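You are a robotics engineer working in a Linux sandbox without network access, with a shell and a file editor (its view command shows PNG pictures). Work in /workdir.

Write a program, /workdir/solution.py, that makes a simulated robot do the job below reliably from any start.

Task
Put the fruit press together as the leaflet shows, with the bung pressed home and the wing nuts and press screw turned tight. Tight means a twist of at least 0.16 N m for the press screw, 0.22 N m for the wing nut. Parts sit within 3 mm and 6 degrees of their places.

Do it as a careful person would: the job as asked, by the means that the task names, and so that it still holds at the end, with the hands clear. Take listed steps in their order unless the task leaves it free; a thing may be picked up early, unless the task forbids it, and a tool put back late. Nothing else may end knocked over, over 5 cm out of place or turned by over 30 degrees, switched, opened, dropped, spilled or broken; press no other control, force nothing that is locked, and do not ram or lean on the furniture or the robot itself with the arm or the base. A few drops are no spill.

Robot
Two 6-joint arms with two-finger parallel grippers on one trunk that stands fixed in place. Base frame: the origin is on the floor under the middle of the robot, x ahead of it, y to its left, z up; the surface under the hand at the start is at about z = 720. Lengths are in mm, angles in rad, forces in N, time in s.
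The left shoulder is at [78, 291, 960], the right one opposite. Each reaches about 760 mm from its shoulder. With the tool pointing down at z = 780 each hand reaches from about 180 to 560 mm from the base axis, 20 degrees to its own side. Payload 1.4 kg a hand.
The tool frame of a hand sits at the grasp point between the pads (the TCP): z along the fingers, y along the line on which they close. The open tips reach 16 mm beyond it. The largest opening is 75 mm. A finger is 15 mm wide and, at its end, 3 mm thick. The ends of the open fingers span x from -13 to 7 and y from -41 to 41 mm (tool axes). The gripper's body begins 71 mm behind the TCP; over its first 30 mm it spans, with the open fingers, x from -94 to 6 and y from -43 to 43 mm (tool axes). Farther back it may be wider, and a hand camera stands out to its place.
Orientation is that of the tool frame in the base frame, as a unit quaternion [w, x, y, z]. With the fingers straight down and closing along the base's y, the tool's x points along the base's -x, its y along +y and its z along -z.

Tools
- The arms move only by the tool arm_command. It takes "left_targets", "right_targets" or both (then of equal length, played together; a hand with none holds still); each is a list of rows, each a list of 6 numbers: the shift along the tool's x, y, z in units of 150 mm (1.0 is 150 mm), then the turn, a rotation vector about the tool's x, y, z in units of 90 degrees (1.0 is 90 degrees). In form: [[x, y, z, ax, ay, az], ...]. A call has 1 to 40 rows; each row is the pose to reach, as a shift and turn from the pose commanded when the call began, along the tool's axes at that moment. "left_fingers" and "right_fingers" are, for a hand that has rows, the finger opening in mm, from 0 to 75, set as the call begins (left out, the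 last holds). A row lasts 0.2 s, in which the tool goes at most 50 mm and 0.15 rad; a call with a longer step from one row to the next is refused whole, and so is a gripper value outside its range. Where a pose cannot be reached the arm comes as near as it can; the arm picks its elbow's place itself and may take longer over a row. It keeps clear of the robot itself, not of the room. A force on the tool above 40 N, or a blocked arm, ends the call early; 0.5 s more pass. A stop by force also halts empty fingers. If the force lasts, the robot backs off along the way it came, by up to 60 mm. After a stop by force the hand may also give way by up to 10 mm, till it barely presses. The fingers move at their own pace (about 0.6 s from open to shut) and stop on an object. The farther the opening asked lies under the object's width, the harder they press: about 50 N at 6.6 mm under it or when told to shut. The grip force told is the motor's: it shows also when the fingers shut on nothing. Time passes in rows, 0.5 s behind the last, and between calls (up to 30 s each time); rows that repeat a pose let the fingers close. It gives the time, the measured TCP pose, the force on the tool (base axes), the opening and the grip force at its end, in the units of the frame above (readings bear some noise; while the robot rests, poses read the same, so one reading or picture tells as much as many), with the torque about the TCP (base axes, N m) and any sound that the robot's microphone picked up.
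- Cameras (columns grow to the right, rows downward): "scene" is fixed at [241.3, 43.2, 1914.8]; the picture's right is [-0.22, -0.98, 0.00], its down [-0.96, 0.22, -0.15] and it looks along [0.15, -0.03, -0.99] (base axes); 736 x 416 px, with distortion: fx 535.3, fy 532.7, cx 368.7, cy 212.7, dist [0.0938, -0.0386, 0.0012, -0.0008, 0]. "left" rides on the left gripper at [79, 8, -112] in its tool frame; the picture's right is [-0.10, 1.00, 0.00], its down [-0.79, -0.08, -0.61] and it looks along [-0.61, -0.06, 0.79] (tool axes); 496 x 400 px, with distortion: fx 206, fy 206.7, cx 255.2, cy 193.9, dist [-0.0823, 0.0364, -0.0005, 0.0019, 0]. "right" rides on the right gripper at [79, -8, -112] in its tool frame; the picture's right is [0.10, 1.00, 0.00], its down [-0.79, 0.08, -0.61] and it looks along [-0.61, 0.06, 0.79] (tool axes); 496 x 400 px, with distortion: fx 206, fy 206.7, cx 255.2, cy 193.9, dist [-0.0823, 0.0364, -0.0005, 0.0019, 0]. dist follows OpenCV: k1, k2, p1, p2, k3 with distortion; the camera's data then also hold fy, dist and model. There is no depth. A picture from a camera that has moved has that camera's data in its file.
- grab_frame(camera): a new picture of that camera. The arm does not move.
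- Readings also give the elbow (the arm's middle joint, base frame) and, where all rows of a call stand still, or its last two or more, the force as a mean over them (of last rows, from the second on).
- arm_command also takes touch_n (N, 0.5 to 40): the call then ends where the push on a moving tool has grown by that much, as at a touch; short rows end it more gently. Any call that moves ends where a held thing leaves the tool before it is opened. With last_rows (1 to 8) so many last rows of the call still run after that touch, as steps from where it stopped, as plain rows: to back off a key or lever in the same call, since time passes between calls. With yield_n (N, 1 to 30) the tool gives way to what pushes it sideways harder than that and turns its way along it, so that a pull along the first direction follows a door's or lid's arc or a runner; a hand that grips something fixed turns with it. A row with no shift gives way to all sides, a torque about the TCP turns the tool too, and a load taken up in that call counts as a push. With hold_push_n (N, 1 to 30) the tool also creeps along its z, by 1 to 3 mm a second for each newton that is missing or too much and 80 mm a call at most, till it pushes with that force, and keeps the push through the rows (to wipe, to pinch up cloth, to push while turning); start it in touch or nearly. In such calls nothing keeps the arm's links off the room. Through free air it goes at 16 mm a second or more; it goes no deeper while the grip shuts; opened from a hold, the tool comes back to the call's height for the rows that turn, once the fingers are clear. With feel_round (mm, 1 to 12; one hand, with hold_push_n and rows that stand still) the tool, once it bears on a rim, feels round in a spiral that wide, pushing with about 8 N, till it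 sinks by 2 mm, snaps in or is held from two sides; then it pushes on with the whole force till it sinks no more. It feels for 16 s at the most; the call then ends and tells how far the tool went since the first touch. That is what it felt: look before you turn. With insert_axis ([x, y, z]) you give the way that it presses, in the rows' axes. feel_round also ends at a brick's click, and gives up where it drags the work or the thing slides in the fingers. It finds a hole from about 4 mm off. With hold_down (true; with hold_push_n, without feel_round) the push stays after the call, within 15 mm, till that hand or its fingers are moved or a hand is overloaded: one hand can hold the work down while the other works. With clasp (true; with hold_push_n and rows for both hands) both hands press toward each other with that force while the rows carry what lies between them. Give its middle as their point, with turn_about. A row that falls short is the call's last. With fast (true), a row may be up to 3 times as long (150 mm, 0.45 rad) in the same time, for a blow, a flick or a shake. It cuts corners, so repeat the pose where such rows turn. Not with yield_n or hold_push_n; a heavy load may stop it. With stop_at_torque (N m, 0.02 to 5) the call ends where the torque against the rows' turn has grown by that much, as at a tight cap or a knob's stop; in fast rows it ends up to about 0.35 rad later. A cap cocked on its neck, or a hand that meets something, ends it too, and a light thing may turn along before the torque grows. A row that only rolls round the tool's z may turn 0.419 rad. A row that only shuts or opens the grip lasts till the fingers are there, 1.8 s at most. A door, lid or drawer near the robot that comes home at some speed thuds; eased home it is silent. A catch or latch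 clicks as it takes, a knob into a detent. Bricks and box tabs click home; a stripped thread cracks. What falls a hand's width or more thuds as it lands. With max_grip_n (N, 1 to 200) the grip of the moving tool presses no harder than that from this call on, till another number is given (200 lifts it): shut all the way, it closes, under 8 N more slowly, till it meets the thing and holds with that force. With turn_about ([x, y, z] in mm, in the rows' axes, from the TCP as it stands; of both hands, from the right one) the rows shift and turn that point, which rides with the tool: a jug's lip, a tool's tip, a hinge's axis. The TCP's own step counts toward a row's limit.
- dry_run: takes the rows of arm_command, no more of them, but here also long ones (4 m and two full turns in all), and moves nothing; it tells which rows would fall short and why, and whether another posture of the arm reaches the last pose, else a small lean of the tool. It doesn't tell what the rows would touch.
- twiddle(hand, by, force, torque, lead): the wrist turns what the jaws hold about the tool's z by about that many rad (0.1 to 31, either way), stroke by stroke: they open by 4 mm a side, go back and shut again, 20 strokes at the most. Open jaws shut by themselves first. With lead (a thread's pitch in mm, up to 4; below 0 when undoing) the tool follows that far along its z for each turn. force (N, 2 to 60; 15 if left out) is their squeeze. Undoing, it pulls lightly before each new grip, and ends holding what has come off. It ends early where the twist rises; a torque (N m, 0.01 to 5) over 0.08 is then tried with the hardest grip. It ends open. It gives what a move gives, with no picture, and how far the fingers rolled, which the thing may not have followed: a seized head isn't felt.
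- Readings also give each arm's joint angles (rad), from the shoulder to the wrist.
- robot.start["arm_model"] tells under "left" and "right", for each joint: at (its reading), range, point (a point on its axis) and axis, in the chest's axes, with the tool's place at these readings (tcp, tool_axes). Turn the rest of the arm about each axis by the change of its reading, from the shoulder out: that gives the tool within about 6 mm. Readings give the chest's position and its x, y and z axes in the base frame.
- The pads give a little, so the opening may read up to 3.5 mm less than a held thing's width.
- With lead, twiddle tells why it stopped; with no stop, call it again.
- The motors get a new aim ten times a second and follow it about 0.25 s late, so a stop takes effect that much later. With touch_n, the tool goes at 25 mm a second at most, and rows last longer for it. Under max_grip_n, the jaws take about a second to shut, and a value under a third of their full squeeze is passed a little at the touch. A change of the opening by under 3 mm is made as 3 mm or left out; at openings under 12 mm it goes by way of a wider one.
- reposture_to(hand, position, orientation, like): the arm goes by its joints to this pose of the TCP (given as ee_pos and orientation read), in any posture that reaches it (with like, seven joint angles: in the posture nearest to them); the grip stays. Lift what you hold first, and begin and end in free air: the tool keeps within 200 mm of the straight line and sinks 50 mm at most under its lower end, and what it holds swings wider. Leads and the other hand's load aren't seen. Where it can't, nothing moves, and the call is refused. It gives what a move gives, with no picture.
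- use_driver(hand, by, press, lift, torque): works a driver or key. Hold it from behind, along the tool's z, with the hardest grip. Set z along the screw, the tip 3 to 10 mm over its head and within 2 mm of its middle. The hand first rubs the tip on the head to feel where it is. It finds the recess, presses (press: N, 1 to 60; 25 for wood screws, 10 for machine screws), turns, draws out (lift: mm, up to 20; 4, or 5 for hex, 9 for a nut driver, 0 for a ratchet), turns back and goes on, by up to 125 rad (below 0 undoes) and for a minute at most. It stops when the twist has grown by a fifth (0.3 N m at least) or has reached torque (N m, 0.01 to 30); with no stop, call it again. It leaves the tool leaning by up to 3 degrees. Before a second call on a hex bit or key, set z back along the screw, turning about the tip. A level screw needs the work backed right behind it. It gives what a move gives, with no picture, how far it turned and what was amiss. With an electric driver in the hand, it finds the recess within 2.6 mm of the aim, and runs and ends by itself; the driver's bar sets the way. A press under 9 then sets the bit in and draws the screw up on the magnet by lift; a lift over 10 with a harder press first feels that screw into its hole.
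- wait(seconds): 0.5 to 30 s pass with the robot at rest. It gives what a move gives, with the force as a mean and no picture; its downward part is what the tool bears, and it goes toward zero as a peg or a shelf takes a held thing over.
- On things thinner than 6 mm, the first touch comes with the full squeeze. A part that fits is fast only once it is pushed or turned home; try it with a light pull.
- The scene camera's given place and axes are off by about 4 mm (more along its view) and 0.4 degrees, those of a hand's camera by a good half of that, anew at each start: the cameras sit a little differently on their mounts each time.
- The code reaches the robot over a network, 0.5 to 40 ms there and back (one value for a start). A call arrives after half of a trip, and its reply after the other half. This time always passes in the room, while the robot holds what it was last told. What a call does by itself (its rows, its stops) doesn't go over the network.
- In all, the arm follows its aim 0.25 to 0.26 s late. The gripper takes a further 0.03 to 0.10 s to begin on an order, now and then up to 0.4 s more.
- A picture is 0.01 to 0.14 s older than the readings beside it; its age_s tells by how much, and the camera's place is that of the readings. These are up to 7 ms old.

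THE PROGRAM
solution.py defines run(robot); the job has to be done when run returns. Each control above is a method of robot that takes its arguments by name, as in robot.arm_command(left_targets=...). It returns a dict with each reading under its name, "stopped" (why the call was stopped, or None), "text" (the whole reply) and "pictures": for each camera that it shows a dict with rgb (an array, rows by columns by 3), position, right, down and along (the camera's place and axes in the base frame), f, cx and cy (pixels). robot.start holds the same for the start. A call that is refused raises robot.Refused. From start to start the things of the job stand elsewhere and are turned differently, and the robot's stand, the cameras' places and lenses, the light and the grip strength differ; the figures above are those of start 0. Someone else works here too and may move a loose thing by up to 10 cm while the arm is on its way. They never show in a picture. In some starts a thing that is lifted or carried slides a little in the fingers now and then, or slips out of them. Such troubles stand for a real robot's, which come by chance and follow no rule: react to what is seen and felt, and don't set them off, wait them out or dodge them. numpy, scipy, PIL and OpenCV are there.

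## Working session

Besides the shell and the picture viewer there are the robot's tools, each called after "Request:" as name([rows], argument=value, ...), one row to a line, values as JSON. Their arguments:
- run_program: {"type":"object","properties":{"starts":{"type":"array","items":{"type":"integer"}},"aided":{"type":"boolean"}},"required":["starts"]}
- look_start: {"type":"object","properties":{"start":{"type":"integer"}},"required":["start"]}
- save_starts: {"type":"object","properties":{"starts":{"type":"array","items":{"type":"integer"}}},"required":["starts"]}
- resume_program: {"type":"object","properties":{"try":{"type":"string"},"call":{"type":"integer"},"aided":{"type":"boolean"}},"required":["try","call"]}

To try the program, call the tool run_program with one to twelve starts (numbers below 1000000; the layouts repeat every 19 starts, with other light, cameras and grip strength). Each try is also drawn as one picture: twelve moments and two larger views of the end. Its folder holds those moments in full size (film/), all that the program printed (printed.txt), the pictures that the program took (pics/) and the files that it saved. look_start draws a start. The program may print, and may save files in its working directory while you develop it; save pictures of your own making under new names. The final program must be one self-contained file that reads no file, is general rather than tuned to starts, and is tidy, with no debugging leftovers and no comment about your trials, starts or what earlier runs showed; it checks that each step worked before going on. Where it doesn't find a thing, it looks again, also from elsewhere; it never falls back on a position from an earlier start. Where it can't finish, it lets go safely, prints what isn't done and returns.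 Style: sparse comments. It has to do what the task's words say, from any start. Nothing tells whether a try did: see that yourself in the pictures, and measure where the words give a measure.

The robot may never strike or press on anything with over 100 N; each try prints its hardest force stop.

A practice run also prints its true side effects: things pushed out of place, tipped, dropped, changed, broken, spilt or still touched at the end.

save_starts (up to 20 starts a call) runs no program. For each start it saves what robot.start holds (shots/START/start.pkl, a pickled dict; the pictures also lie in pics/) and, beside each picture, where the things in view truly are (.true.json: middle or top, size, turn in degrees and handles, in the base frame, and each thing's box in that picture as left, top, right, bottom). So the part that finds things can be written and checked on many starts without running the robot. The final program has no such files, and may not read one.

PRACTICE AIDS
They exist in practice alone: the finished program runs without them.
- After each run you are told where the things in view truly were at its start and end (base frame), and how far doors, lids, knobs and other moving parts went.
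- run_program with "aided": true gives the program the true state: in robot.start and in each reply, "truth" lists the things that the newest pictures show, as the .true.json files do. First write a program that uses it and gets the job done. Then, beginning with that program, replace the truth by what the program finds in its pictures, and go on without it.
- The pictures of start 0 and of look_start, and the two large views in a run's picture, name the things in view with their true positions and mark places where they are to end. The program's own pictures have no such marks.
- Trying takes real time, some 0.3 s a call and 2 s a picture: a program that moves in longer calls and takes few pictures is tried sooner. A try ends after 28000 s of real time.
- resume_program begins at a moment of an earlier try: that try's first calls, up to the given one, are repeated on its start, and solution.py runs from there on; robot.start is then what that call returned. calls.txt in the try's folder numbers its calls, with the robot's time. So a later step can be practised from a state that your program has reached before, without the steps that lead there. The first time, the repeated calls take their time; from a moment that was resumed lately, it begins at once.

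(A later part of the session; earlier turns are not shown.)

```bash
cd /workdir && cat src/e_vision.py
```

```text
# ---------------------------------------------------------------- pictures

# Brightness, red to green and green to blue, as logarithms against the table: middle and spread.
COLOURS = {
    "steel": ((0.55, -0.145, -0.15), (0.5, 0.06, 0.06)),
    "brown": ((-0.7, 0.22, 0.2), (0.4, 0.09, 0.14)),
    "wood": ((-0.1, 0.17, 0.34), (0.5, 0.08, 0.11)),
    "red": ((-0.4, 0.8, 0.0), (0.9, 0.35, 0.2)),
    "black": ((-0.7, -0.11, -0.12), (0.45, 0.07, 0.07)),
    "brass": ((0.2, 0.06, 0.55), (0.9, 0.09, 0.22)),
    "cream": ((0.85, -0.12, -0.02), (0.35, 0.06, 0.07)),
}
WORK_AREA = (240.0, 770.0, -470.0, 620.0)


def around(point, half):
    return point[0] - half, point[0] + half, point[1] - half, point[1] + half


class View:
    def __init__(self, picture, mount, q, balls):
        self.mount, self.q, self.balls, self.correction = mount, q, balls, mount.correction
        self.pose = self.camera(mount.errors)
        self.focal = np.array([picture["f"], picture.get("fy", picture["f"])])
        self.centre = np.array([picture["cx"], picture["cy"]], float)
        self.dist = np.array(picture.get("dist", np.zeros(5)), float)
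        self.rgb = cv2.GaussianBlur(picture["rgb"].astype(np.float32), (0, 0), 0.6)
        self.root = np.sqrt(self.rgb + 10)
        self.size = np.array(self.rgb.shape[1::-1])
        self.maps = {}

    def camera(self, errors):
        return self.correction @ self.mount.camera(self.q, errors)

    @property
    def eye(self):
        return self.pose[:3, 3]

    def project(self, points):
        local = (points - self.eye) @ self.pose[:3, :3]
        depth = np.maximum(local[..., 2], 1e-3)
        x, y = (np.clip(local[..., i] / depth, -2, 2) for i in (0, 1))
        k1, k2, p1, p2, k3 = self.dist
        r = x * x + y * y
        g = np.maximum(1 + r * (k1 + r * (k2 + r * k3)), 0.7) + 2 * (p1 * y + p2 * x)
        return np.stack([x * g + p2 * r, y * g + p1 * r], -1) * self.focal + self.centre

    def inside(self, uv):
        return ((uv > 3) & (uv < self.size - 4)).all(-1)

    def open_to(self, points):
        """Which points are in the picture and not behind an arm."""
        clear = self.inside(self.project(points))
        balls = carry(self.pose, self.balls[:, :3]) - self.eye
        clear[clear] = ~pierced(points[clear] - self.eye, balls, self.balls[:, 3]).any(1)
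        return clear

    def sample(self, image, uv, method=cv2.INTER_LINEAR):
        uv = uv.astype(np.float32)
        return np.concatenate([cv2.remap(image, uv[i:i + 30000], None, method) for i in range(0, len(uv), 30000)])

    def pixel_size(self, point):
        return np.linalg.norm(point - self.eye) / self.focal[0]

    def colour(self, name):
        """How much each pixel looks like the colour, 0 to 1."""
        if "tone" not in self.maps:
            logs = np.log(self.rgb + 8)
            table = at_height(grid(np.arange(290, 660, 15), np.arange(-400, 500, 15)), TABLE)
            table = table[self.open_to(table)]
            logs -= np.median(self.sample(logs, self.project(table)[None])[0] if len(table) > 30 else logs, 0 if len(table) > 30 else (0, 1))
            self.maps["tone"] = logs @ np.float32([[1 / 3, 1, 0], [1 / 3, -1, 1], [1 / 3, 0, -1]])
        if name not in self.maps:
            middle, width = np.float32(COLOURS[name])
            self.maps[name] = np.exp(-0.25 * (((self.maps["tone"] - middle) / width) ** 2).sum(2) ** 1.5)
        return self.maps[name]

    def grain(self, blur):
        """The direction of the edge at each pixel, as a vector at twice its angle."""
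        if blur not in self.maps:
            gx, gy = (cv2.Sobel(self.root, -1, i, 1 - i) / 8 for i in (1, 0))
            tensor = np.dstack([(gx * gx - gy * gy).sum(2), 2 * (gx * gy).sum(2), (gx * gx + gy * gy).sum(2)])
            tensor /= tensor[..., 2:] + 0.12
            self.maps[blur] = cv2.GaussianBlur(tensor[..., :2], (0, 0), blur)
        return self.maps[blur]

    def normals(self, points, tangents):
        along = unit(self.project(points + 0.5 * tangents) - self.project(points))
        return along[..., ::-1] * [-1, 1]

    def support(self, points, normals, blur):
        """Summed agreement of the picture with each set of edge points."""
        grain = self.sample(self.grain(blur), self.project(points).reshape(-1, points.shape[-2], 2))
        nx, ny = np.moveaxis(normals, -1, 0)
        grain = grain.reshape(points.shape[:-1] + (2,))
        return (grain[..., 0] * (nx * nx - ny * ny) + grain[..., 1] * 2 * nx * ny).sum(-1)

    def match(self, uv, normals, reach):
        """How far along its normal the nearest clear edge lies from each point, and how clear it is."""
        steps = np.arange(-reach - 1.5, reach + 1.51, 0.5)
        lines = uv[:, None] + normals[:, None] * steps[:, None]
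        along = normals[:, None, ::-1] * [1, -1]
        profile = sum(self.sample(self.root, lines + k * along, cv2.INTER_CUBIC) for k in (-1, 0, 1)) / 3
        slope = np.linalg.norm(profile[:, 2:] - profile[:, :-2], axis=2)
        peak = (slope[:, 1:-1] >= slope[:, 2:]) & (slope[:, 1:-1] > slope[:, :-2])
        merit = peak * np.minimum(slope[:, 1:-1], 1.5) * np.exp(-(steps[2:-2] / reach) ** 2)
        i, j = np.arange(len(uv)), merit.argmax(1) + 1
        a, b, c = slope[i, j - 1], slope[i, j], slope[i, j + 1]
        fine = np.clip(0.25 * (a - c) / np.minimum(a - 2 * b + c, -1e-6), -0.5, 0.5)
        return steps[j + 1] + fine, peak.any(1) * np.clip((b - 0.15) / 0.5, 0, 1)


class Room:
    """What stands where, and the fitting of that to pictures."""

    def __init__(self, arms):
        self.arms, self.things = arms, []

    def add(self, part, local=None, holder=None):
        self.things.append(Thing(part, local, holder))
        return self.things[-1]

    def known(self):
        return [thing for thing in self.things if thing.found]

    def hidden(self, eye, points, things):
        hidden = np.zeros(len(points), bool)
        if things:
            poses = np.array([thing.pose for thing in things])
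            middles = carry(poses, [[thing.part.middle] for thing in things])[:, 0]
            near = pierced(points - eye, middles - eye, np.array([thing.part.size for thing in things]))
            for thing, M, rays in zip(things, inv(poses), near.T):
                rays = rays & ~hidden
                if rays.any():
                    hidden[rays] = thing.part.hides(carry(M, eye), carry(M, points[rays]))
        return hidden

    def covered(self, view, points, things=None):
        covered = ~view.open_to(points)
        covered[~covered] = self.hidden(view.eye, points[~covered], self.known() if things is None else things)
        return covered

    def outline(self, view, things):
        """The edge points of things that the view shows, their directions and whose they are."""
        points, tangents, owners = [np.zeros((0, 3))], [np.zeros((0, 3))], [np.zeros(0, int)]
        for k, thing in enumerate(things):
            M = thing.pose
            p, t = thing.part.edges(carry(inv(M), view.eye))
            points.append(carry(M, p))
            tangents.append(t @ M[:3, :3].T)
            owners.append(np.full(len(p), k))
        points, tangents, owners = np.vstack(points), np.vstack(tangents), np.concatenate(owners)
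        shown = ~self.covered(view, points) & (np.abs((unit(points - view.eye) * tangents).sum(1)) < 0.985)
        return points[shown], tangents[shown], owners[shown]

    def family(self, thing):
        return [other for other in self.known() if other.rides(thing)]

    def agreement(self, views, *things):
        """How well the views bear the things out, 0 to 1, and how many edge points they show of them."""
        hits, count = 0.0, 0
        for view in views:
            points, tangents, _ = self.outline(view, things)
            if len(points):
                normals = view.normals(points, tangents)
                gap, weight = view.match(view.project(points), normals, 1.5)
                grain = view.sample(view.grain(0.5), view.project(points)[None])[0]
                lined_up = (grain * np.c_[normals[:, 0] ** 2 - normals[:, 1] ** 2, 2 * normals.prod(1)]).sum(1)
                hits += ((weight > 0.05) * (lined_up > 0.5 * np.linalg.norm(grain, axis=1)) * np.exp(-(gap / 0.9) ** 4)).sum()
                count += len(points)
        return hits / (count + 3), count

    def hues(self, views, thing, spots, screens):
        """For each spot of the thing that the screens leave in sight, how much it has the thing's colour."""
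        values, spots = [], carry(thing.pose, spots)
        for view in views if len(spots) else []:
            shown = spots[~self.covered(view, spots, screens)]
            if len(shown):
                values += list(view.sample(view.colour(thing.part.colour), view.project(shown)[None])[0])
        return np.array(values)

    def tint(self, views, thing):
        values = self.hues(views, thing, thing.part.spots, [other for other in self.known() if other is not thing])
        return values.sum() / (len(values) + 1)

    def shade(self, views, point):
        """How bright a small spot is against the surface round it, as a logarithm."""
        probes, ratios = point + at_height(np.r_[ngon(2, 4), ngon(10, 8)], 0), [0.0]
        for view in views:
            if view.open_to(probes).all():
                light = np.log(view.sample(view.rgb, view.project(probes)[None])[0].mean(1) + 8)
                ratios.append(light[:4].mean() - np.median(light[4:]))
        return np.mean(ratios)

    def adjust(self, views, movers, marks=(), reaches=(3, 2, 1.5), learn=False):
        """Fits the movers (thing: spread) to the views. With marks, things that stay, it fits the cameras too."""
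        things = [t for t in self.known() if t in marks or any(t.rides(mover) for mover in movers)]
        cameras = learn or bool(marks)
        mounts = list(dict.fromkeys(view.mount for view in views)) if cameras else []
        bases = {**movers, **{m: np.linalg.cholesky(m.doubt) for m in mounts},
                 **{view: view.mount.jitter for view in views if cameras}}
        ends = np.cumsum([basis.shape[1] for basis in bases.values()])
        slot = {key: slice(end - basis.shape[1], end) for (key, basis), end in zip(bases.items(), ends)}
        x, first = np.zeros(ends[-1]), {thing: thing.pose for thing in movers}
        links = {view: np.zeros((6, len(x))) for view in views}
        given = {view: view.camera(view.mount.errors) for view in views}
        for view in views if cameras else []:
            probes = [view.camera(view.mount.errors + 0.01 * d) for d in bases[view.mount].T]
            links[view][:, slot[view.mount]] = 100 * displacement(given[view], np.array(probes)).T
            links[view][:, slot[view]] = bases[view]
        if cameras:
            stack = np.vstack([links[view] / np.repeat([1, 0.003], 3)[:, None] for view in views])
            moved = np.concatenate([displacement(given[view], view.pose) / np.repeat([1, 0.003], 3) for view in views])
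            x = np.linalg.solve(stack.T @ stack + 1e-3 * np.eye(len(x)), stack.T @ moved)

        def apply():
            for thing, basis in movers.items():
                thing.put(displaced(first[thing], basis @ x[slot[thing]]), thing.holder)
            for view in views if cameras else []:
                errors = view.mount.errors + bases[view.mount] @ x[slot[view.mount]]
                view.pose = displaced(view.camera(errors), bases[view] @ x[slot[view]])

        information = np.eye(len(x))
        for reach in reaches:
            found = {}
            for view in views:
                points, tangents, owners = self.outline(view, things)
                if len(points):
                    uv, normals = view.project(points), view.normals(points, tangents)
                    gap, weight = view.match(uv, normals, reach)
                    local = inv(np.array([t.pose for t in things]))[owners] @ np.c_[points, np.ones(len(uv))][..., None]
                    found[view] = local, owners, uv + normals * gap[:, None], normals, weight
            for _ in range(2):
                information, pull = np.eye(len(x)), -x
                poses = np.array([thing.pose for thing in things])
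                for view, (local, owners, target, normals, weight) in found.items():
                    points = (poses[owners] @ local)[:, :3, 0]
                    uv = view.project(points)
                    gap = ((target - uv) * normals).sum(1)
                    rate = np.stack([((view.project(points + d) - uv) * normals).sum(1) for d in 0.1 * np.eye(3)], 1) * 10
                    J = -np.c_[rate, np.cross(points - view.eye, rate)] @ links[view]
                    for thing, basis in movers.items():
                        own = np.array([t.rides(thing) for t in things])[owners]
                        J[own, slot[thing]] = np.c_[rate, np.cross(points - thing.pose[:3, 3], rate)][own] @ basis
                    w = weight / (1 + (gap / (0.3 * reach)) ** 2) ** 2 / 0.6 ** 2
                    information = information + J.T @ (J * w[:, None])
                    pull = pull + J.T @ (w * gap)
                x = x + np.linalg.solve(information, pull)
                apply()
        doubt = np.linalg.inv(information)
        for mount in mounts if learn else []:
            mount.errors = mount.errors + bases[mount] @ x[slot[mount]]
            mount.doubt = bases[mount] @ doubt[slot[mount], slot[mount]] @ bases[mount].T

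    def swivel(self, view, things, limit):
        """Turns the view's camera, by up to limit degrees, to where it best shows the things."""
        for half, step, blur in ((limit, 0.9, 2.5), (1.0, 0.33, 1.0)):
            points, tangents, _ = self.outline(view, things)
            if len(points) < 30:
                return
            thin = len(points) // 160 + 1
            points, tangents = points[::thin], tangents[::thin]
            spins = turn(np.radians(grid(span(half, step), span(half, step), span(half, 2 * step))) @ view.pose[:3, :3].T)
            scores = view.support((points - view.eye) @ spins + view.eye, view.normals(points, tangents), blur)
            view.pose = pose(spins[scores.argmax()] @ view.pose[:3, :3], view.eye)

    def choose(self, views, thing, poses, blur):
        """Puts the thing at the one of these poses that the views bear out best."""
        moves, scores = poses @ inv(thing.pose), np.zeros(len(poses))
        for view in views:
            points, tangents, _ = self.outline(view, self.family(thing))
            if len(points) > 5:
                thin = len(points) // 100 + 1
                for i in range(0, len(poses), 1500):
                    M = moves[i:i + 1500]
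                    moved = carry(M, points[::thin])
                    normals = view.normals(moved, tangents[::thin] @ np.swapaxes(M[:, :3, :3], 1, 2))
                    scores[i:i + 1500] += view.support(moved, normals, blur)
        if scores.any():
            thing.put(poses[scores.argmax()], thing.holder)

    def best_views(self, views, point, size, n=3):
        """The views that show the place most closely."""
        probes = point + np.r_[at_height(ngon(0.6 * size, 6), 0), [12 * UP]]
        merits = [(~self.covered(view, probes)).mean() ** 2 / view.pixel_size(point) for view in views]
        return [views[i] for i in np.argsort(merits)[::-1][:n] if merits[i] > 0]

    def vacant(self, view):
        """The pixels that show none of the known things."""
        mask = np.ones(view.rgb.shape[:2], np.uint8)
        for thing in self.known():
            for solid in thing.part.solids:
                corners = carry(thing.pose, solid)
                if ((corners - view.eye) @ view.pose[:3, 2]).min() > 20:
                    cv2.fillConvexPoly(mask, cv2.convexHull(np.int32(view.project(corners).round())), 0)
        return np.float32(cv2.erode(mask, np.ones((3, 3))))

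    def hints(self, views, thing, area, level):
        """Places in the area where the colours suggest the thing, best first, each with a way to lie."""
        x0, x1, y0, y1 = area
        step = 1.5 if thing.part.small else 3.0
        xs, ys = np.arange(x0, x1, step), np.arange(y0, y1, step)
        places, hints = grid(xs, ys), []
        masks = [self.vacant(view) if level == TABLE else np.ones_like(view.rgb[..., 0]) for view in views]
        for rest, period, face in thing.part.rests:
            points = at_height(places, level + face)
            coarse = points.reshape(len(xs), len(ys), 3)[2::4, 2::4]
            total, weights = 0.0, 5e-2
            for view, mask in zip(views, masks):
                shown = np.float32(view.open_to(coarse.reshape(-1, 3))).reshape(coarse.shape[:2])
                if shown.any():
                    uv = view.project(points).reshape(len(xs), len(ys), 2)
                    weight = cv2.resize(shown, uv.shape[1::-1]) * view.sample(mask, uv) / view.pixel_size(points.mean(0))
                    total, weights = total + weight * view.sample(view.colour(thing.part.colour), uv), weights + weight
            if np.ndim(total) == 0:
                break
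            plan, best = np.float32(total / weights), np.zeros((len(xs), len(ys)), np.float32)
            half = int(thing.part.size / step) + 8
            for yaw in np.arange(0, period or 1, 15):
                mask = np.zeros((2 * half + 1,) * 2, np.uint8)
                for solid in thing.part.solids:
                    corners = carry(pose(rz(yaw)) @ rest, solid)[:, 1::-1] / step + half
                    cv2.fillConvexPoly(mask, cv2.convexHull(np.int32(corners.round())), 1)
                ring = cv2.dilate(mask, np.ones((11, 11))) - cv2.dilate(mask, np.ones((3, 3)))
                best = np.maximum(best, cv2.filter2D(plan, -1, np.float32(mask / mask.sum() - 0.8 * ring / ring.sum())))
            peaks = np.flatnonzero((best == cv2.dilate(best, np.ones((13, 13)))) & (best > 0.06))
            hints += [(best.flat[i], places[i], rest, period) for i in peaks]
        return [hint[1:] for hint in sorted(hints, key=lambda hint: -hint[0])]

    def try_at(self, views, thing, place, rest, period, level, half):
        """Tries all turns and small shifts of the thing about a place, and leaves it at the best."""
        pixel = min(view.pixel_size(np.r_[place, level]) for view in views)
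        step = max(1.5 * pixel, half / 5)
        shifts = at_height(grid(span(half, step), span(half, step)), 0)
        turns = span(15, min(15, np.degrees(1.5 * step / thing.part.size))) if period else np.zeros(1)
        best = (-np.inf,)
        for yaw in np.arange(0, period or 1, 30):
            thing.put(pose(rz(yaw), (*place, level)) @ rest)
            centre, scores, count = np.r_[place, level], 0.0, 15
            for view in views:
                points, tangents, _ = self.outline(view, self.family(thing))
                if len(points):
                    thin = len(points) // 120 + 1
                    spun = (points[::thin] - centre) @ np.swapaxes(rz(turns), 1, 2) + centre
                    normals = view.normals(spun, tangents[::thin] @ np.swapaxes(rz(turns), 1, 2))
                    scores = scores + view.support(spun[:, None] + shifts[:, None], normals[:, None], 1.0)
                    count += spun.shape[1]
            if count > 15 and scores.max() / count > best[0]:
                i, j = np.unravel_index(scores.argmax(), scores.shape)
                best = scores.max() / count, pose(rz(yaw + turns[i]), centre + shifts[j]) @ rest
        if len(best) > 1:
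            thing.put(best[1])

    def merit(self, views, thing):
        fit, count = self.agreement(views, thing)
        return fit * min(1.0, 0.5 + self.tint(views, thing) / 0.4) * min(1.0, count / 50 if len(views) > 1 else count / 25)

    def absent(self, view, thing):
        """Whether the view plainly shows the thing's place without it."""
        others, place = [other for other in self.known() if not other.rides(thing)], thing.local
        if self.covered(view, carry(thing.pose, thing.part.spots), others).mean() > 0.3 or self.tint([view], thing) > 0.08:
            return False
        fit = self.agreement([view], thing)[0]
        self.adjust([view], {thing: spread(3, 3, 1, az=3)}, reaches=(6, 4, 2))
        fit, thing.local = max(fit, self.agreement([view], thing)[0] - 0.1), place
        return fit < 0.2

    def refine(self, views, thing, reaches=(3, 2, 1.5)):
        """Fits a thing that rests on something level, also in the turns that look alike, and tells how well it fits."""
        self.adjust(views, {thing: spread(4, 4, 0.4, az=8)}, reaches=reaches)
        first, floor, results = thing.pose, thing.corners[:, 2].min(), []
        for other in [None] + thing.part.alike:
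            if other is not None:
                thing.put(first @ other, thing.holder)
                if thing.corners[:, 2].min() < floor - 1:
                    continue
                self.adjust(views, {thing: spread(4, 4, 0.4, az=8)}, reaches=reaches)
            fit, count = self.agreement(views, thing)
            signs = self.hues(views, thing, thing.part.telltale, self.known()) - 0.3
            results.append(((fit - 0.3) * count + 8 * signs.sum() + 2 * (other is None), thing.local))
        dbg("  alike", np.array([result[0] for result in results])) if thing.part.alike else None
        thing.local = max(results, key=lambda result: result[0])[1]
        return self.merit(views, thing)

    def search(self, views, thing, area=WORK_AREA, level=TABLE, least=0.42, shun=()):
        """Looks for the thing, unless it is borne out best where it is. If it isn't found, it keeps no place."""
        best, known = (least, None), thing.pose if thing.found else None
        thing.local = thing.holder = None
        taken = self.known()
        hints = [hint for hint in self.hints(views, thing, area, level)
                 if self.room_at(np.r_[hint[0], level + 5], taken) > 0
                 and all(np.linalg.norm(hint[0] - place[:2]) > 15 for place in shun)]
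        for hint in [None] * (known is not None) + hints[:5]:
            thing.local = None
            near = self.best_views(views, np.r_[hint[0] if hint else known[:2, 3], level + 15], thing.part.size)
            if not near:
                continue
            if hint:
                self.try_at(near, thing, *hint, level, 6 + thing.part.size / 8)
            else:
                thing.put(known)
            merit = self.refine(near, thing)
            dbg("  try", thing, merit)
            if merit > best[0] and self.room_at(carry(thing.pose, thing.part.spots), taken) > -1.5:
                best = merit, thing.pose
            if best[0] > 0.62:
                break
        thing.local = best[1]
        return thing.found

    def room_at(self, points, things):
        points = np.atleast_2d(points)
        return self.clearance(np.c_[points, np.zeros(len(points))], things, floor=False)

    def clearance(self, balls, things, cap=40.0, floor=True):
        """The least distance of each set of balls from the things and the table."""
        flat = balls.reshape(-1, 4)
        gaps = np.minimum(flat[:, 2] - flat[:, 3] - TABLE, cap) if floor else np.full(len(flat), cap)
        for thing in things:
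            reach = thing.part.size + cap + flat[:, 3]
            near = np.flatnonzero(((flat[:, :3] - thing.middle) ** 2).sum(1) < reach ** 2)
            for frame, (hx, hy, hz, corner, wall) in thing.part.bulk if len(near) else []:
                x, y, z = (np.abs(carry(inv(thing.pose @ frame), flat[near, :3])) - [hx - corner, hy - corner, hz]).T
                side = np.hypot(np.maximum(x, 0), np.maximum(y, 0)) + np.minimum(np.maximum(x, y), 0) - corner
                side = np.maximum(side, -side - wall)
                gap = np.hypot(np.maximum(side, 0), np.maximum(z, 0)) + np.minimum(np.maximum(side, z), 0)
                gaps[near] = np.minimum(gaps[near], gap - flat[near, 3])
        return gaps.reshape(balls.shape[:-1]).min(-1)
```

```bash
cd /workdir && cat src/f_plan.py
```

```text
# ---------------------------------------------------------------- planning

# Where on the pads a part is taken (tool x and z), and what that costs.
BITES = ((-2, 3, 0.0), (0, 8, 0.15), (3, 11.5, 0.5), (0, 11.5, 0.5))
NO_WAY = 1e3
ABOVE_ALL = TABLE + 135
NEAR_EDGE = 300.0
SPARE, PINCH_SPARE = 14.0, 9.0


def fingertips(gap):
    """The corners of the fingers' ends and of the gripper's body, in the tool frame."""
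    half = np.asarray(gap, float)[..., None, None] / 2
    corners = np.array([[8, 2, 16], [-5, 2, 16], [-94, 26, -48.0]]) + half * [0, 1, 0]
    return np.concatenate([corners, corners * [1, -1, 1]], -2)


def grasps_of(part, holds, room, arm):
    """All ways to take a part by these holds: tool poses in its frame, widths and costs."""
    poses, widths, costs = [], [], []
    spins = pose(pointing(0, np.arange(-180, 180, 5.0)))
    for (frame, width, cost), flip, (x, z, extra) in itertools.product(holds, (0, 180), BITES):
        ways = frame @ pose(rz(flip)) @ spins @ shift(-x, 0, -z)
        hand = arm.hand_balls(width + 10)
        balls = np.concatenate([carry(ways, hand[:, :3]), np.tile(hand[:, 3:], (len(ways), 1, 1))], -1)
        ways = ways[room.clearance(balls, [Thing(part, np.eye(4))], 3, floor=False) > 2.5]
        poses += list(ways)
        widths += [width] * len(ways)
        costs += [cost + extra] * len(ways)
    return np.array(poses), np.array(widths), np.array(costs)


def pinches_of(thing):
    """Ways to pinch a small thing anyhow as it lies, also with the hand leaned sideways."""
    yaw, lean, tilt = grid(np.arange(0, 360, 7.5), (-30, -20, -10, 0, 10, 20, 30), np.arange(-30, 60, 5)).T
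    corners = (thing.corners - thing.middle) @ rz(yaw)
    low, high = corners.min(1), corners.max(1)
    widths, centres = (high - low)[:, 1], thing.middle + (rz(yaw) @ (low + high)[..., None])[..., 0] / 2
    tools = pose(rz(yaw) @ rx(lean) @ pointing(0, tilt), centres) @ shift(-1.5, 0, -11.5)
    lift = thing.corners[:, 2].min() + 2 - carry(tools, fingertips(widths + PINCH_SPARE))[..., 2].min(1)
    tools[:, 2, 3] += np.maximum(lift, 0)
    costs = (widths - widths.min()) / 25 + (lean / 40) ** 2 + np.maximum(lift, 0) / 6
    return inv(thing.pose) @ tools[lift < 7], widths[lift < 7], costs[lift < 7]


class Stop:
    """A pose in which a part is put down or taken up. It is reached from above, the last way (entry) in touch."""

    def __init__(self, local, on=None, entry=0.0, lands=None, cost=0.0, spare=8.0, peek=None):
        self.local, self.on, self.entry, self.cost, self.spare = local, on, entry, cost, spare
        self.lands, self.peek = lands, peek

    @property
    def where(self):
        return self.local if self.on is None else self.on.pose @ self.local

    @property
    def rise(self):
        return max(self.entry + 24, ABOVE_ALL - self.where[2, 3])


class Planner:
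    def __init__(self, room):
        self.room, self.grasps, self.shunned = room, {}, []
        trunk = Part("trunk", None, 0, 0)
        trunk.slab(300, 800, 0, 215, 0, 0, x=-20)
        self.fixtures = [Thing(trunk.finish(), on_table(0, 0))]

    def obstacles(self, *apart):
        return [thing for thing in self.room.known() if thing not in apart] + self.fixtures

    def clearance(self, arm, q, gap):
        """How far the arm and its load keep from all things, and from the height to which any loose thing reaches."""
        balls = arm.balls(q, gap)[..., :-13, :]
        links = arm.link_balls(q)[..., 5:, :]
        if arm.cargo:
            part = arm.cargo.part
            points = carry(arm.tool(q) @ arm.cargo.local, np.r_[part.corners, part.spots])
            balls = np.concatenate([balls, np.concatenate([points, 0 * points[..., :1]], -1)], -2)
        balls = np.concatenate([balls, links], -2)
        above = (balls[..., 2] - balls[..., 3]).min(-1) - ABOVE_ALL + 45
        return np.minimum(self.room.clearance(balls, self.obstacles(arm.cargo), 30.0), above)

    def route(self, arm, goal, gap):
        """Corners of a way in joint space that keeps off everything."""
        start, lift = arm.q, np.array([0, -1, 0, 1, 0, 0.0])
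        low, high = arm.chain.limits.T + [[0.08], [-0.08]]
        rooms = self.clearance(arm, np.array([start, goal]), gap)
        ends = arm.chain.fk(np.array([start, goal]))

        def clear(corners, most):
            for a, b in zip([start, *corners], corners):
                path = np.linspace(a, b, int(np.abs(b - a).max() / 0.05) + 3)
                apart = np.linalg.norm(arm.chain.fk(path)[:, None, :2, 3] - ends[:, :2, 3], axis=-1)
                need = np.minimum((rooms - 2 + 0.15 * apart).min(1), most)
                if (self.clearance(arm, path, gap) < need).any():
                    return False
            return True

        def length(corners):
            return np.linalg.norm(np.diff([start, *corners], axis=0) * [3, 3, 2, 1, 1, 0.7], axis=1).sum()

        def climbs(q):
            straight = arm.chain.ik(pose(p=np.outer([40, 80, 120], UP)) @ arm.chain.fk(q))
            steps = [[]] + [list(straight[:k + 1]) for k in np.flatnonzero(arm.chain.margin(straight) > 0.03)]
            return steps + [way + [np.clip([q, *way][-1] + by * lift, low, high)] for way in steps[:3] for by in (0.12, 0.3)]

        rng, ups, downs = np.random.default_rng(0), climbs(start), [way[::-1] + [goal] for way in climbs(goal)]
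        ways = sorted((up + down for up in ups for down in downs), key=length)
        middles = np.clip((start + goal) / 2 + 0.35 * lift + rng.normal(0, [0.25, 0.25, 0.3, 0.4, 0.3, 0.5], (120, 6)), low, high)
        ways += sorted((ups[rng.integers(len(ups))] + [q] + downs[rng.integers(len(downs))]
                        for q in middles[middles[:, 2] > 0.5]), key=length)
        for most, corners in itertools.product((22, 10), ways):
            if clear(corners, most):
                return corners
        raise Failed("no free way for the arm")

    def way_out(self, thing):
        """The least shift along the table after which the thing can be lifted past what overhangs it."""
        points, others = carry(thing.pose, thing.part.points), self.obstacles(thing)
        if thing.holder is None:
            for distance in (0, 8, 16, 24, 32, 40):
                shifts = at_height(ngon(distance, 12), 0)
                lifts = (points + shifts[:, None])[:, None] + np.outer(np.arange(3, 45, 8), UP)[:, None]
                rooms = [self.room.room_at(lift.reshape(-1, 3), others) for lift in lifts[:12 if distance else 1]]
                if max(rooms) > (3 if distance else 0):
                    return shifts[np.argmax(rooms)]
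        return np.zeros(3)

    def roomier(self, thing):
        """A place close by with more room, to which the thing can be slid."""
        points, others = carry(thing.pose, thing.part.points), self.obstacles(thing)
        least, options = min(self.room.room_at(points, others) - 1, 3), []
        for direction in at_height(ngon(1, 12), 0):
            for distance in range(5, 41, 5):
                room = self.room.room_at(points + distance * direction, others)
                if room < least or thing.middle[0] + distance * direction[0] < NEAR_EDGE:
                    break
                options.append((min(room, 25) - 0.1 * distance, distance * direction))
        return [Stop(pose(p=way) @ thing.pose) for _, way in sorted(options, key=lambda option: -option[0])[:2]]

    def free_places(self, thing):
        """Places on the open table for a small thing, each in many turns."""
        spots = at_height(grid(np.arange(NEAR_EDGE + 40, 520, 20), np.arange(-330, 431, 20)), TABLE + 20)
        balls = np.c_[spots, np.zeros(len(spots))][:, None]
        rooms = self.room.clearance(balls, self.obstacles(thing), 110, floor=False) - thing.part.size
        reaches = np.array([np.abs(np.linalg.norm((spots - arm.chain.shoulder)[:, :2], axis=1) - 340) for arm in self.room.arms])
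        best = {np.argmax(np.where(rooms > 30, rooms - 0.3 * reach, -NO_WAY)) for reach in (*reaches, reaches.max(0))}
        return [on_table(*spots[k, :2], yaw) for k in best for yaw in range(0, 360, 30)]

    def lay_downs(self, thing):
        return [Stop(place @ thing.part.rests[-1][0], spare=12) for place in self.free_places(thing)]

    def reach_cost(self, arm, tools, rise):
        cost = 0.0
        for height in (0, rise):
            margin = arm.chain.margin(arm.solve(shift(z=height) @ tools, exact=False))
            cost = np.maximum(cost, np.where(margin < 0.07, NO_WAY, 4 * np.maximum(0.35 - margin, 0) ** 2 / 0.35))
        return cost

    def crowd_cost(self, arm, tools, gaps, stop, apart):
        """What the nearness of other things costs on the way straight up from these tool poses."""
        cost = np.zeros(len(tools))
        for height in np.r_[0, np.arange(12, stop.rise + 20, 25).clip(None, stop.rise)]:
            open_ = np.flatnonzero(cost < NO_WAY)
            if len(open_):
                lifted = shift(z=height) @ tools[open_]
                balls = arm.balls(arm.solve(lifted, exact=False), gaps[open_], lifted)
                room = self.room.clearance(np.delete(balls, np.s_[-13:-8], 1), self.obstacles(*apart), 20, floor=False)
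                floor = (balls[..., 2] - balls[..., 3]).min(1) - TABLE
                price = 1.5 * (1 - room / 20) ** 3 + np.maximum(1 - floor / 4, 0)
                cost[open_] = np.maximum(cost[open_], np.where((room < 0.8) | (floor < 0), NO_WAY, price))
        return cost

    def plan(self, thing, goals, middles=(), taste=None, rough=False):
        """The first carry of the cheapest chain of carries: its cost, arm, grasp, width and where it ends."""
        part, arms, pinched = thing.part, self.room.arms, rough and thing.part.small
        if (part, rough) not in self.grasps:
            self.grasps[part, rough] = grasps_of(part, part.holds + part.pinches * rough, self.room, arms[0])
        poses, widths, costs = pinches_of(thing) if pinched else self.grasps[part, rough]
        holder = thing.holder if thing.holder in arms else None
        if holder:
            poses, widths, costs = np.r_[poses, [inv(thing.local)]], np.r_[widths, holder.gap + 2], np.r_[costs, 0]
        n = len(poses)
        stops = [Stop(thing.pose, spare=PINCH_SPARE if pinched else SPARE), *middles, *goals]
        ends = np.arange(len(stops)) > len(middles)
        puts = [stop.where for stop in stops]
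        takes = [where if stop.lands is None else stop.lands for stop, where in zip(stops, puts)]
        edge = np.array([[8, 0, 16, 1], [-5, 0, 16, 1], [-94, 0, -48, 1], [100, 0, -125, 1.0]]).T

        def first_guess(where, stop):
            tools = where @ poses
            above = (tools[:, 2] @ edge).min(1) > TABLE - 0.5
            cost = np.full((len(arms), n), NO_WAY)
            for row, arm in zip(cost, arms):
                row[above] = self.reach_cost(arm, tools[above], stop.rise)
                for tool in [tool for user, tool in self.shunned if user is arm]:
                    near = np.linalg.norm(tools[:, :3, 3] - tool[:3, 3], axis=1) < 20
                    row += 0.7 * near * ((tools[:, :3, :3] * tool[:3, :3]).sum((1, 2)) > 2.9)
            return cost.ravel()

        table = np.full((2, len(stops), len(arms) * n), NO_WAY)
        for i, stop in enumerate(stops):
            if i:
                table[1, i] = first_guess(puts[i], stop) + stop.cost
            if i and not ends[i]:
                table[0, i] = table[1, i] - stop.cost if stop.lands is None else first_guess(takes[i], stop)
            elif i and taste:
                table[1, i] += np.concatenate([taste(arm, puts[i] @ poses) for arm in arms])
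        if not holder:
            table[0, 0] = first_guess(takes[0], stops[0])
        checked = table >= NO_WAY
        if holder:
            table[0, 1:, n - 1::n] = NO_WAY
            table[0, 0, arms.index(holder) * n + n - 1] = 0
        holding = np.tile(costs, len(arms)) + 2.0
        for _ in range(400):
            reached, chains = np.where(np.arange(len(stops)), NO_WAY, 0.0), []
            for _ in range(3 if middles else 1):
                lifted = reached[:, None] + table[0]
                held = lifted.min(0) + holding
                total = held + table[1]
                reached = total.min(1)
                chains.append((np.where(ends, reached, 2 * NO_WAY), total, lifted))
            last = int(np.argmin([chain[0].min() for chain in chains]))
            cost, i = chains[last][0].min(), chains[last][0].argmin()
            if cost >= NO_WAY:
                return None
            sure = True
            for _, total, lifted in chains[last::-1]:
                g, end = total[i].argmin(), i
                i = lifted[:, g].argmin()
                merit = lifted[i] + holding + table[1, end]
                for side, row in ((0, i), (1, end)):
                    if not checked[side, row, g]:
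                        sure = False
                        batch = np.argsort(np.where(checked[side, row], 2 * NO_WAY, merit))[:120]
                        batch = batch[~checked[side, row, batch] & (merit[batch] < NO_WAY)]
                        checked[side, row, batch] = True
                        for k, arm in enumerate(arms):
                            own = batch[batch // n == k]
                            tools = (takes, puts)[side][row] @ poses[own % n]
                            gaps = widths[own % n] + (stops[row].spare if side else stops[0].spare)
                            table[side, row, own] += self.crowd_cost(arm, tools, gaps, stops[row], [thing])
            if sure:
                dbg("plan", thing.part.name, float(cost), "carries", last + 1, arms[g // n], "tilts", tilt_of(takes[0] @ poses[g % n]), tilt_of(puts[end] @ poses[g % n]), "width", widths[g % n], "to", puts[end])
                return cost, arms[g // n], poses[g % n], widths[g % n], stops[end]
        return None
```

```bash
cd /workdir && cat src/g_job.py
```

```text
# ---------------------------------------------------------------- looking and moving

# Tool place, heading and tilt of the left hand's first looks; the right hand's are their mirror image.
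SURVEY = (((340, 400, 1000), 0, 0), ((470, 330, 1010), -25, 22), ((340, 150, 1000), 20, 0),
          ((420, 60, 1010), -15, 28), ((330, 60, 990), -75, 5))
PARK = ((230, 520, 1010), 10, 5)


class Hands:
    def __init__(self, robot):
        self.robot = robot
        self.left, self.right = self.arms = [Arm(robot, side) for side in ("left", "right")]
        self.scene = Mount(robot.start["pictures"]["scene"])
        self.room = room = Room(self.arms)
        self.planner, self.trying = Planner(room), None
        self.base, self.rack, self.cage, self.beam, self.ram, self.strainer, self.block, self.bung, self.leaflet = (
            room.add(make()) for make in
            (make_base, make_rack, make_cage, make_beam, make_ram, make_strainer, make_block, make_bung, make_leaflet))
        stave, nut = make_stave(), make_nut()
        self.staves = [room.add(stave, pocket, self.rack) for pocket in POCKETS]
        self.nuts = [room.add(nut), room.add(nut)]
        self.screw = room.add(make_screw(), pose(rz(90), (0, 0, 4)), self.block)

    def view(self, picture, arm=None):
        mount = arm or self.scene
        q = arm and arm.chain.ik(camera_pose(picture) @ inv(arm.lens)) - TRAIL * arm.slack
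        balls = np.vstack([other.balls(other.q, other.gap) for other in self.arms])
        eye = arm.pose @ arm.lens @ nudge(arm.errors[11:]) if arm else mount.camera(q, mount.errors)
        balls = np.c_[carry(inv(eye), balls[:, :3]), balls[:, 3] + (1.5 if arm else 8)]
        return View(picture, mount, q, balls[np.linalg.norm(balls[:, :3], axis=1) > balls[:, 3] + 25])

    def snap(self, arm=None):
        name = arm.side if arm else "scene"
        return self.view(self.robot.grab_frame(camera=name)["pictures"][name], arm)

    def look(self, arm, at=None):
        """A picture by the hand's camera. Laid over the press and the thing, it corrects the hand's place."""
        room, view = self.room, self.snap(arm)
        if at is None:
            return view
        given, place, before, results = view.pose, at.local, at.pose, []
        seated = at.rides(self.base)
        loose = spread(0.7, 0.7, 0.2, az=0.6) if seated else spread(2, 2, 0.2, az=150 / at.part.size)
        movers = {} if at is self.base else {at: loose}
        press = room.family(self.base)
        shown = list(dict.fromkeys(press + room.family(at)))
        for coarse in (False, True):
            view.pose, at.local = given, place
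            if coarse and seated:
                room.swivel(view, shown, 1.5)
            elif coarse:
                room.choose([view], at, pose(p=grid(span(5, 1), span(5, 1), span(2, 1))) @ before, 1.0)
                level = shift(z=before[2, 3] - at.pose[2, 3])
                view.pose = level @ view.pose
                at.put(level @ at.pose, at.holder)
            room.adjust([view], movers, press, reaches=(3.5, 2.5, 1.5))
            results.append((np.prod(room.agreement([view], *shown)), view.pose, at.local))
        _, view.pose, at.local = max(results, key=lambda result: result[0])
        if seated:
            view.pose, at.local = before @ inv(at.pose) @ view.pose, place
        arm.correction = view.pose @ inv(given) @ arm.correction
        dbg("  camera", (arm.pose - inv(arm.correction) @ arm.pose)[:3, 3], np.degrees(angle_axis(arm.correction[:3, :3])), results[0][0], results[1][0], movers and at)
        return view

    def posture(self, arm, place, yaw, tilt):
        return arm.chain.ik(pose(pointing(arm.sign * yaw, tilt), np.multiply(place, [1, arm.sign, 1])))

    def park(self, arm):
        q = self.posture(arm, *PARK)
        if np.abs(arm.q - q).max() > 0.1:
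            arm.sweep(self.planner.route(arm, q, arm.gap))

    def travel(self, arm, q, fingers=None):
        for other in self.arms:
            if other is not arm:
                self.park(other)
        arm.correction = np.eye(4)
        arm.sweep(self.planner.route(arm, q, max(arm.gap, fingers or 0)), fingers=fingers, rest=2)

    def tour(self, arm, lean):
        """Pictures of the whole table by the hand's camera."""
        shots = []
        for place, yaw, tilt in SURVEY:
            arm.sweep([self.posture(arm, place, yaw + lean, tilt + abs(lean) / 2)], fingers=75, rest=2)
            shots.append(self.snap(arm))
        arm.sweep([self.posture(arm, (380, 300, 1030), 0, 15), self.posture(arm, *PARK)])
        return shots

    def survey(self):
        """Finds all things, and with them the errors of the arms and cameras."""
        room = self.room
        views = [self.view(self.robot.start["pictures"]["scene"])]
        for arm in self.arms:
            arm.sweep([self.posture(arm, *PARK)])
        views.append(self.snap())
        large = [self.base, self.rack, self.cage, self.beam, self.ram, self.strainer, self.block]
        for lean in (0, 20, -20):
            shots = {arm: self.tour(arm, lean) for arm in self.arms}
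            for least in (0.42, 0.42, 0.36, 0.3):
                for thing in large:
                    if not thing.found:
                        room.search(views, thing, least=least)
                for arm in self.arms:
                    views += self.align(arm, shots[arm], views, [thing for thing in large if thing.found])
                if all(thing.found for thing in large) and (least < 0.4 or not any(shots.values())):
                    break
            if self.base.found and all(arm.aligned for arm in self.arms):
                break
        else:
            raise Failed("the press was not found")
        self.find_leaflet(views)
        for thing in large:
            if thing is not self.base and not (thing.found and room.search(views, thing, around(thing.middle, 75))):
                room.search(views, thing)
        room.adjust(views, {thing: spread(5, 5, 0.3, az=2) for thing in large if thing.found}, learn=True)
        sides = [self.base.pose @ pose(rz(yaw)) for yaw in (0, 180)]
        self.base.put(min(sides, key=lambda M: room.shade(views, carry(M, [DRAIN, 0, FLOOR - 2]))))
        for thing in (*self.nuts, self.bung):
            room.search(views, thing, least=0.33)
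        dbg("SURVEY", self)
        self.find(views)

    def find_leaflet(self, views):
        middle = self.base.pose[:2, 3] + [190, 150]
        self.leaflet.put(on_table(*middle))
        for half, step, blur in (((130, 260, 18), (14, 14, 4.5), 3.0), ((14, 14, 4), (3, 3, 1), 1.0)):
            x, y, yaw = grid(*map(span, half, step)).T
            poses = self.leaflet.pose @ pose(rz(yaw), np.c_[x, y, 0 * x])
            self.room.choose(self.room.best_views(views, carry(self.leaflet.pose, [50, 0, 110]), 20, 2) + views[1:2],
                             self.leaflet, poses, blur)
        self.room.adjust(views, {self.leaflet: spread(5, 5, az=2)})
        dbg("leaflet", self.leaflet, self.room.agreement(views, self.leaflet))

    def align(self, arm, shots, views, things):
        """Takes from shots those that can be laid over the things, and returns them."""
        room, good = self.room, []
        marks = [member for thing in things for member in room.family(thing)]
        for view in sorted(shots, key=lambda view: -len(room.outline(view, marks)[0])):
            guide = good or [other for other in views if other.mount is arm]
            errors, doubt = arm.errors, arm.doubt
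            if guide:
                room.adjust(guide, {}, marks, reaches=(1.5,), learn=True)
            view.pose = arm.camera(view.q, arm.errors)
            arm.errors, arm.doubt = errors, doubt
            room.swivel(view, marks, 3.5 if guide else 8.0)
            room.adjust([view], {}, marks, reaches=(5, 4, 3, 2))
            fits = np.array([room.agreement([view], thing) for thing in things])
            dbg("  align", arm.side, fits[:, 0] @ fits[:, 1] / (fits[:, 1].sum() + 30), fits.T)
            if fits[:, 0] @ fits[:, 1] / (fits[:, 1].sum() + 30) > 0.42:
                good.append(view)
                shots.remove(view)
                arm.aligned = True
        if arm.aligned:
            room.adjust(views + good, {thing: spread(5, 5, 0.3, az=2) for thing in things}, marks)
        return good

    def vantage(self, point, distances, apart_from=None):
        """Takes a hand to where its camera sees the point well, and returns that arm."""
        options, probes = [], point + np.r_[at_height(ngon(12, 5), 3), [6 * UP]]
        things = [thing for thing in self.room.known() if np.linalg.norm(thing.middle - point) > 5]
        yaw, tilt, distance = grid(np.arange(-160, 161, 20), np.arange(-45, 46, 10), distances).T
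        for arm in self.arms:
            tools = pose(pointing(yaw, tilt), point) @ pose(p=-arm.lens[:3, 3] - np.outer(distance, [-0.25, 0, 0.97]))
            stack = arm.solve(tools, exact=False)
            cost = distance / 60 + np.abs(tilt + 10) / 30 + 0.2 * np.abs(stack - arm.q).sum(1)
            usable = arm.chain.margin(stack) > 0.15
            options += [(price, arm, q, eye) for price, q, eye in zip(cost[usable], stack[usable], carry(tools[usable], [arm.lens[:3, 3]])[:, 0])]
        options = [(price + 1.5 * self.room.hidden(eye, probes, things).sum(), arm, q) for price, arm, q, eye in options
                   if apart_from is None or np.linalg.norm(eye - apart_from) > 80]
        for price, arm, q in sorted(options, key=lambda option: option[0]):
            if price < 11 and self.planner.clearance(arm, q, arm.gap) > 20:
                self.travel(arm, q)
                return arm
        return None

    def lost(self):
        """The things without a place that have not been looked for since."""
        return [thing for thing in self.room.things if thing.local is None and not thing.sought]

    def need(self, thing):
        if not thing.found:
            thing.sought = (thing.holder or thing).sought = False
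            raise Failed(f"the {thing.part.name} was not found")

    def find(self, earlier=()):
        """Looks for the things without a place, from one side after another."""
        refuted = []
        for view in self.lookouts(earlier) if self.lost() else ():
            for thing in self.lost():
                if self.discover(view, thing, refuted):
                    place = thing.middle
                    dbg("FIND?", thing)
                    if not self.confirm(view, thing):
                        refuted.append(place)
                        thing.local = thing.holder = None
                dbg("FIND", thing)
            dbg_view(self.room, view)
            if not self.lost():
                return
        for thing in self.lost():
            thing.sought = True

    def discover(self, view, thing, refuted):
        room, areas = self.room, [(WORK_AREA, TABLE, 0.45)]
        if thing.last_seen is not None:
            local, holder = thing.last_place
            if isinstance(holder, Thing) and holder.found:
                thing.local, thing.holder = local, holder
                doubted = any(np.linalg.norm(thing.middle - place) < 5 for place in refuted)
                room.adjust([view], {thing: spread(2, 2, 1, az=2)})
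                if not doubted and room.merit([view], thing) > 0.45:
                    return True
            thing.local = thing.holder = None
            areas.insert(0, (around(thing.last_seen, 140), TABLE, 0.36))
            ledges = [(self.base, FLOOR, 85), (self.rack, 29, 85), (self.beam, 15.5, 115)]
            areas += [(around(ledge.middle, half), ledge.pose[2, 3] + height, 0.45)
                      for ledge, height, half in ledges[:3 if thing.part.small else thing.part.size < 55] if ledge.found]
        return any(room.search([view], thing, *area, refuted) for area in areas)

    def confirm(self, view, thing):
        """Takes a second, closer look at a thing that was found."""
        arm = self.vantage(thing.middle, np.array([140, 190, 250]) + thing.part.size, view.eye)
        if arm is None:
            return True
        view = self.look(arm, thing.holder)
        dbg_view(self.room, view)
        if thing.holder:
            return self.room.merit([view], thing) > 0.33
        level = thing.corners[:, 2].min()
        return self.room.search([view], thing, around(thing.middle, 30 + thing.part.size / 2), level if level > TABLE + 8 else TABLE, 0.33)

    def lookouts(self, earlier):
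        """Pictures from where the hands are, from above, and then of what is still unseen of the table."""
        room, (x0, x1, y0, y1) = self.room, WORK_AREA
        cells = at_height(grid(np.arange(x0 + 40, x1, 15), np.arange(y0 + 30, y1, 15)), TABLE + 10)
        cells[np.linalg.norm((cells - self.base.middle)[:, :2], axis=1) < 90, 2] += FLOOR
        cells = cells[room.clearance(np.c_[cells, 0 * cells[:, 0]][:, None], room.known(), floor=False) > 6]
        wanted = np.ones(len(cells))
        for thing in self.lost():
            if thing.last_seen is not None:
                wanted += 30 * np.exp(-(np.linalg.norm((cells - thing.last_seen)[:, :2], axis=1) / 130) ** 4)
        near = np.linalg.norm(cells[:, None] - cells, axis=2) < 60

        def seen(view):
            wanted[(np.linalg.norm(cells - view.eye, axis=1) < 480) & ~room.covered(view, cells)] *= 0.25
            return view

        for view in earlier:
            seen(view)
        for arm in [] if earlier else sorted(self.arms, key=lambda arm: arm.pose[2, 3]) + [None]:
            yield self.look(arm)
        for _ in range(16):
            centre = np.argmax(wanted * (near @ wanted))
            wanted[centre] = 0
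            arm = self.vantage(cells[centre], (200, 260, 330))
            if arm:
                yield seen(self.look(arm))
            else:
                wanted[near[centre]] *= 0.5
```

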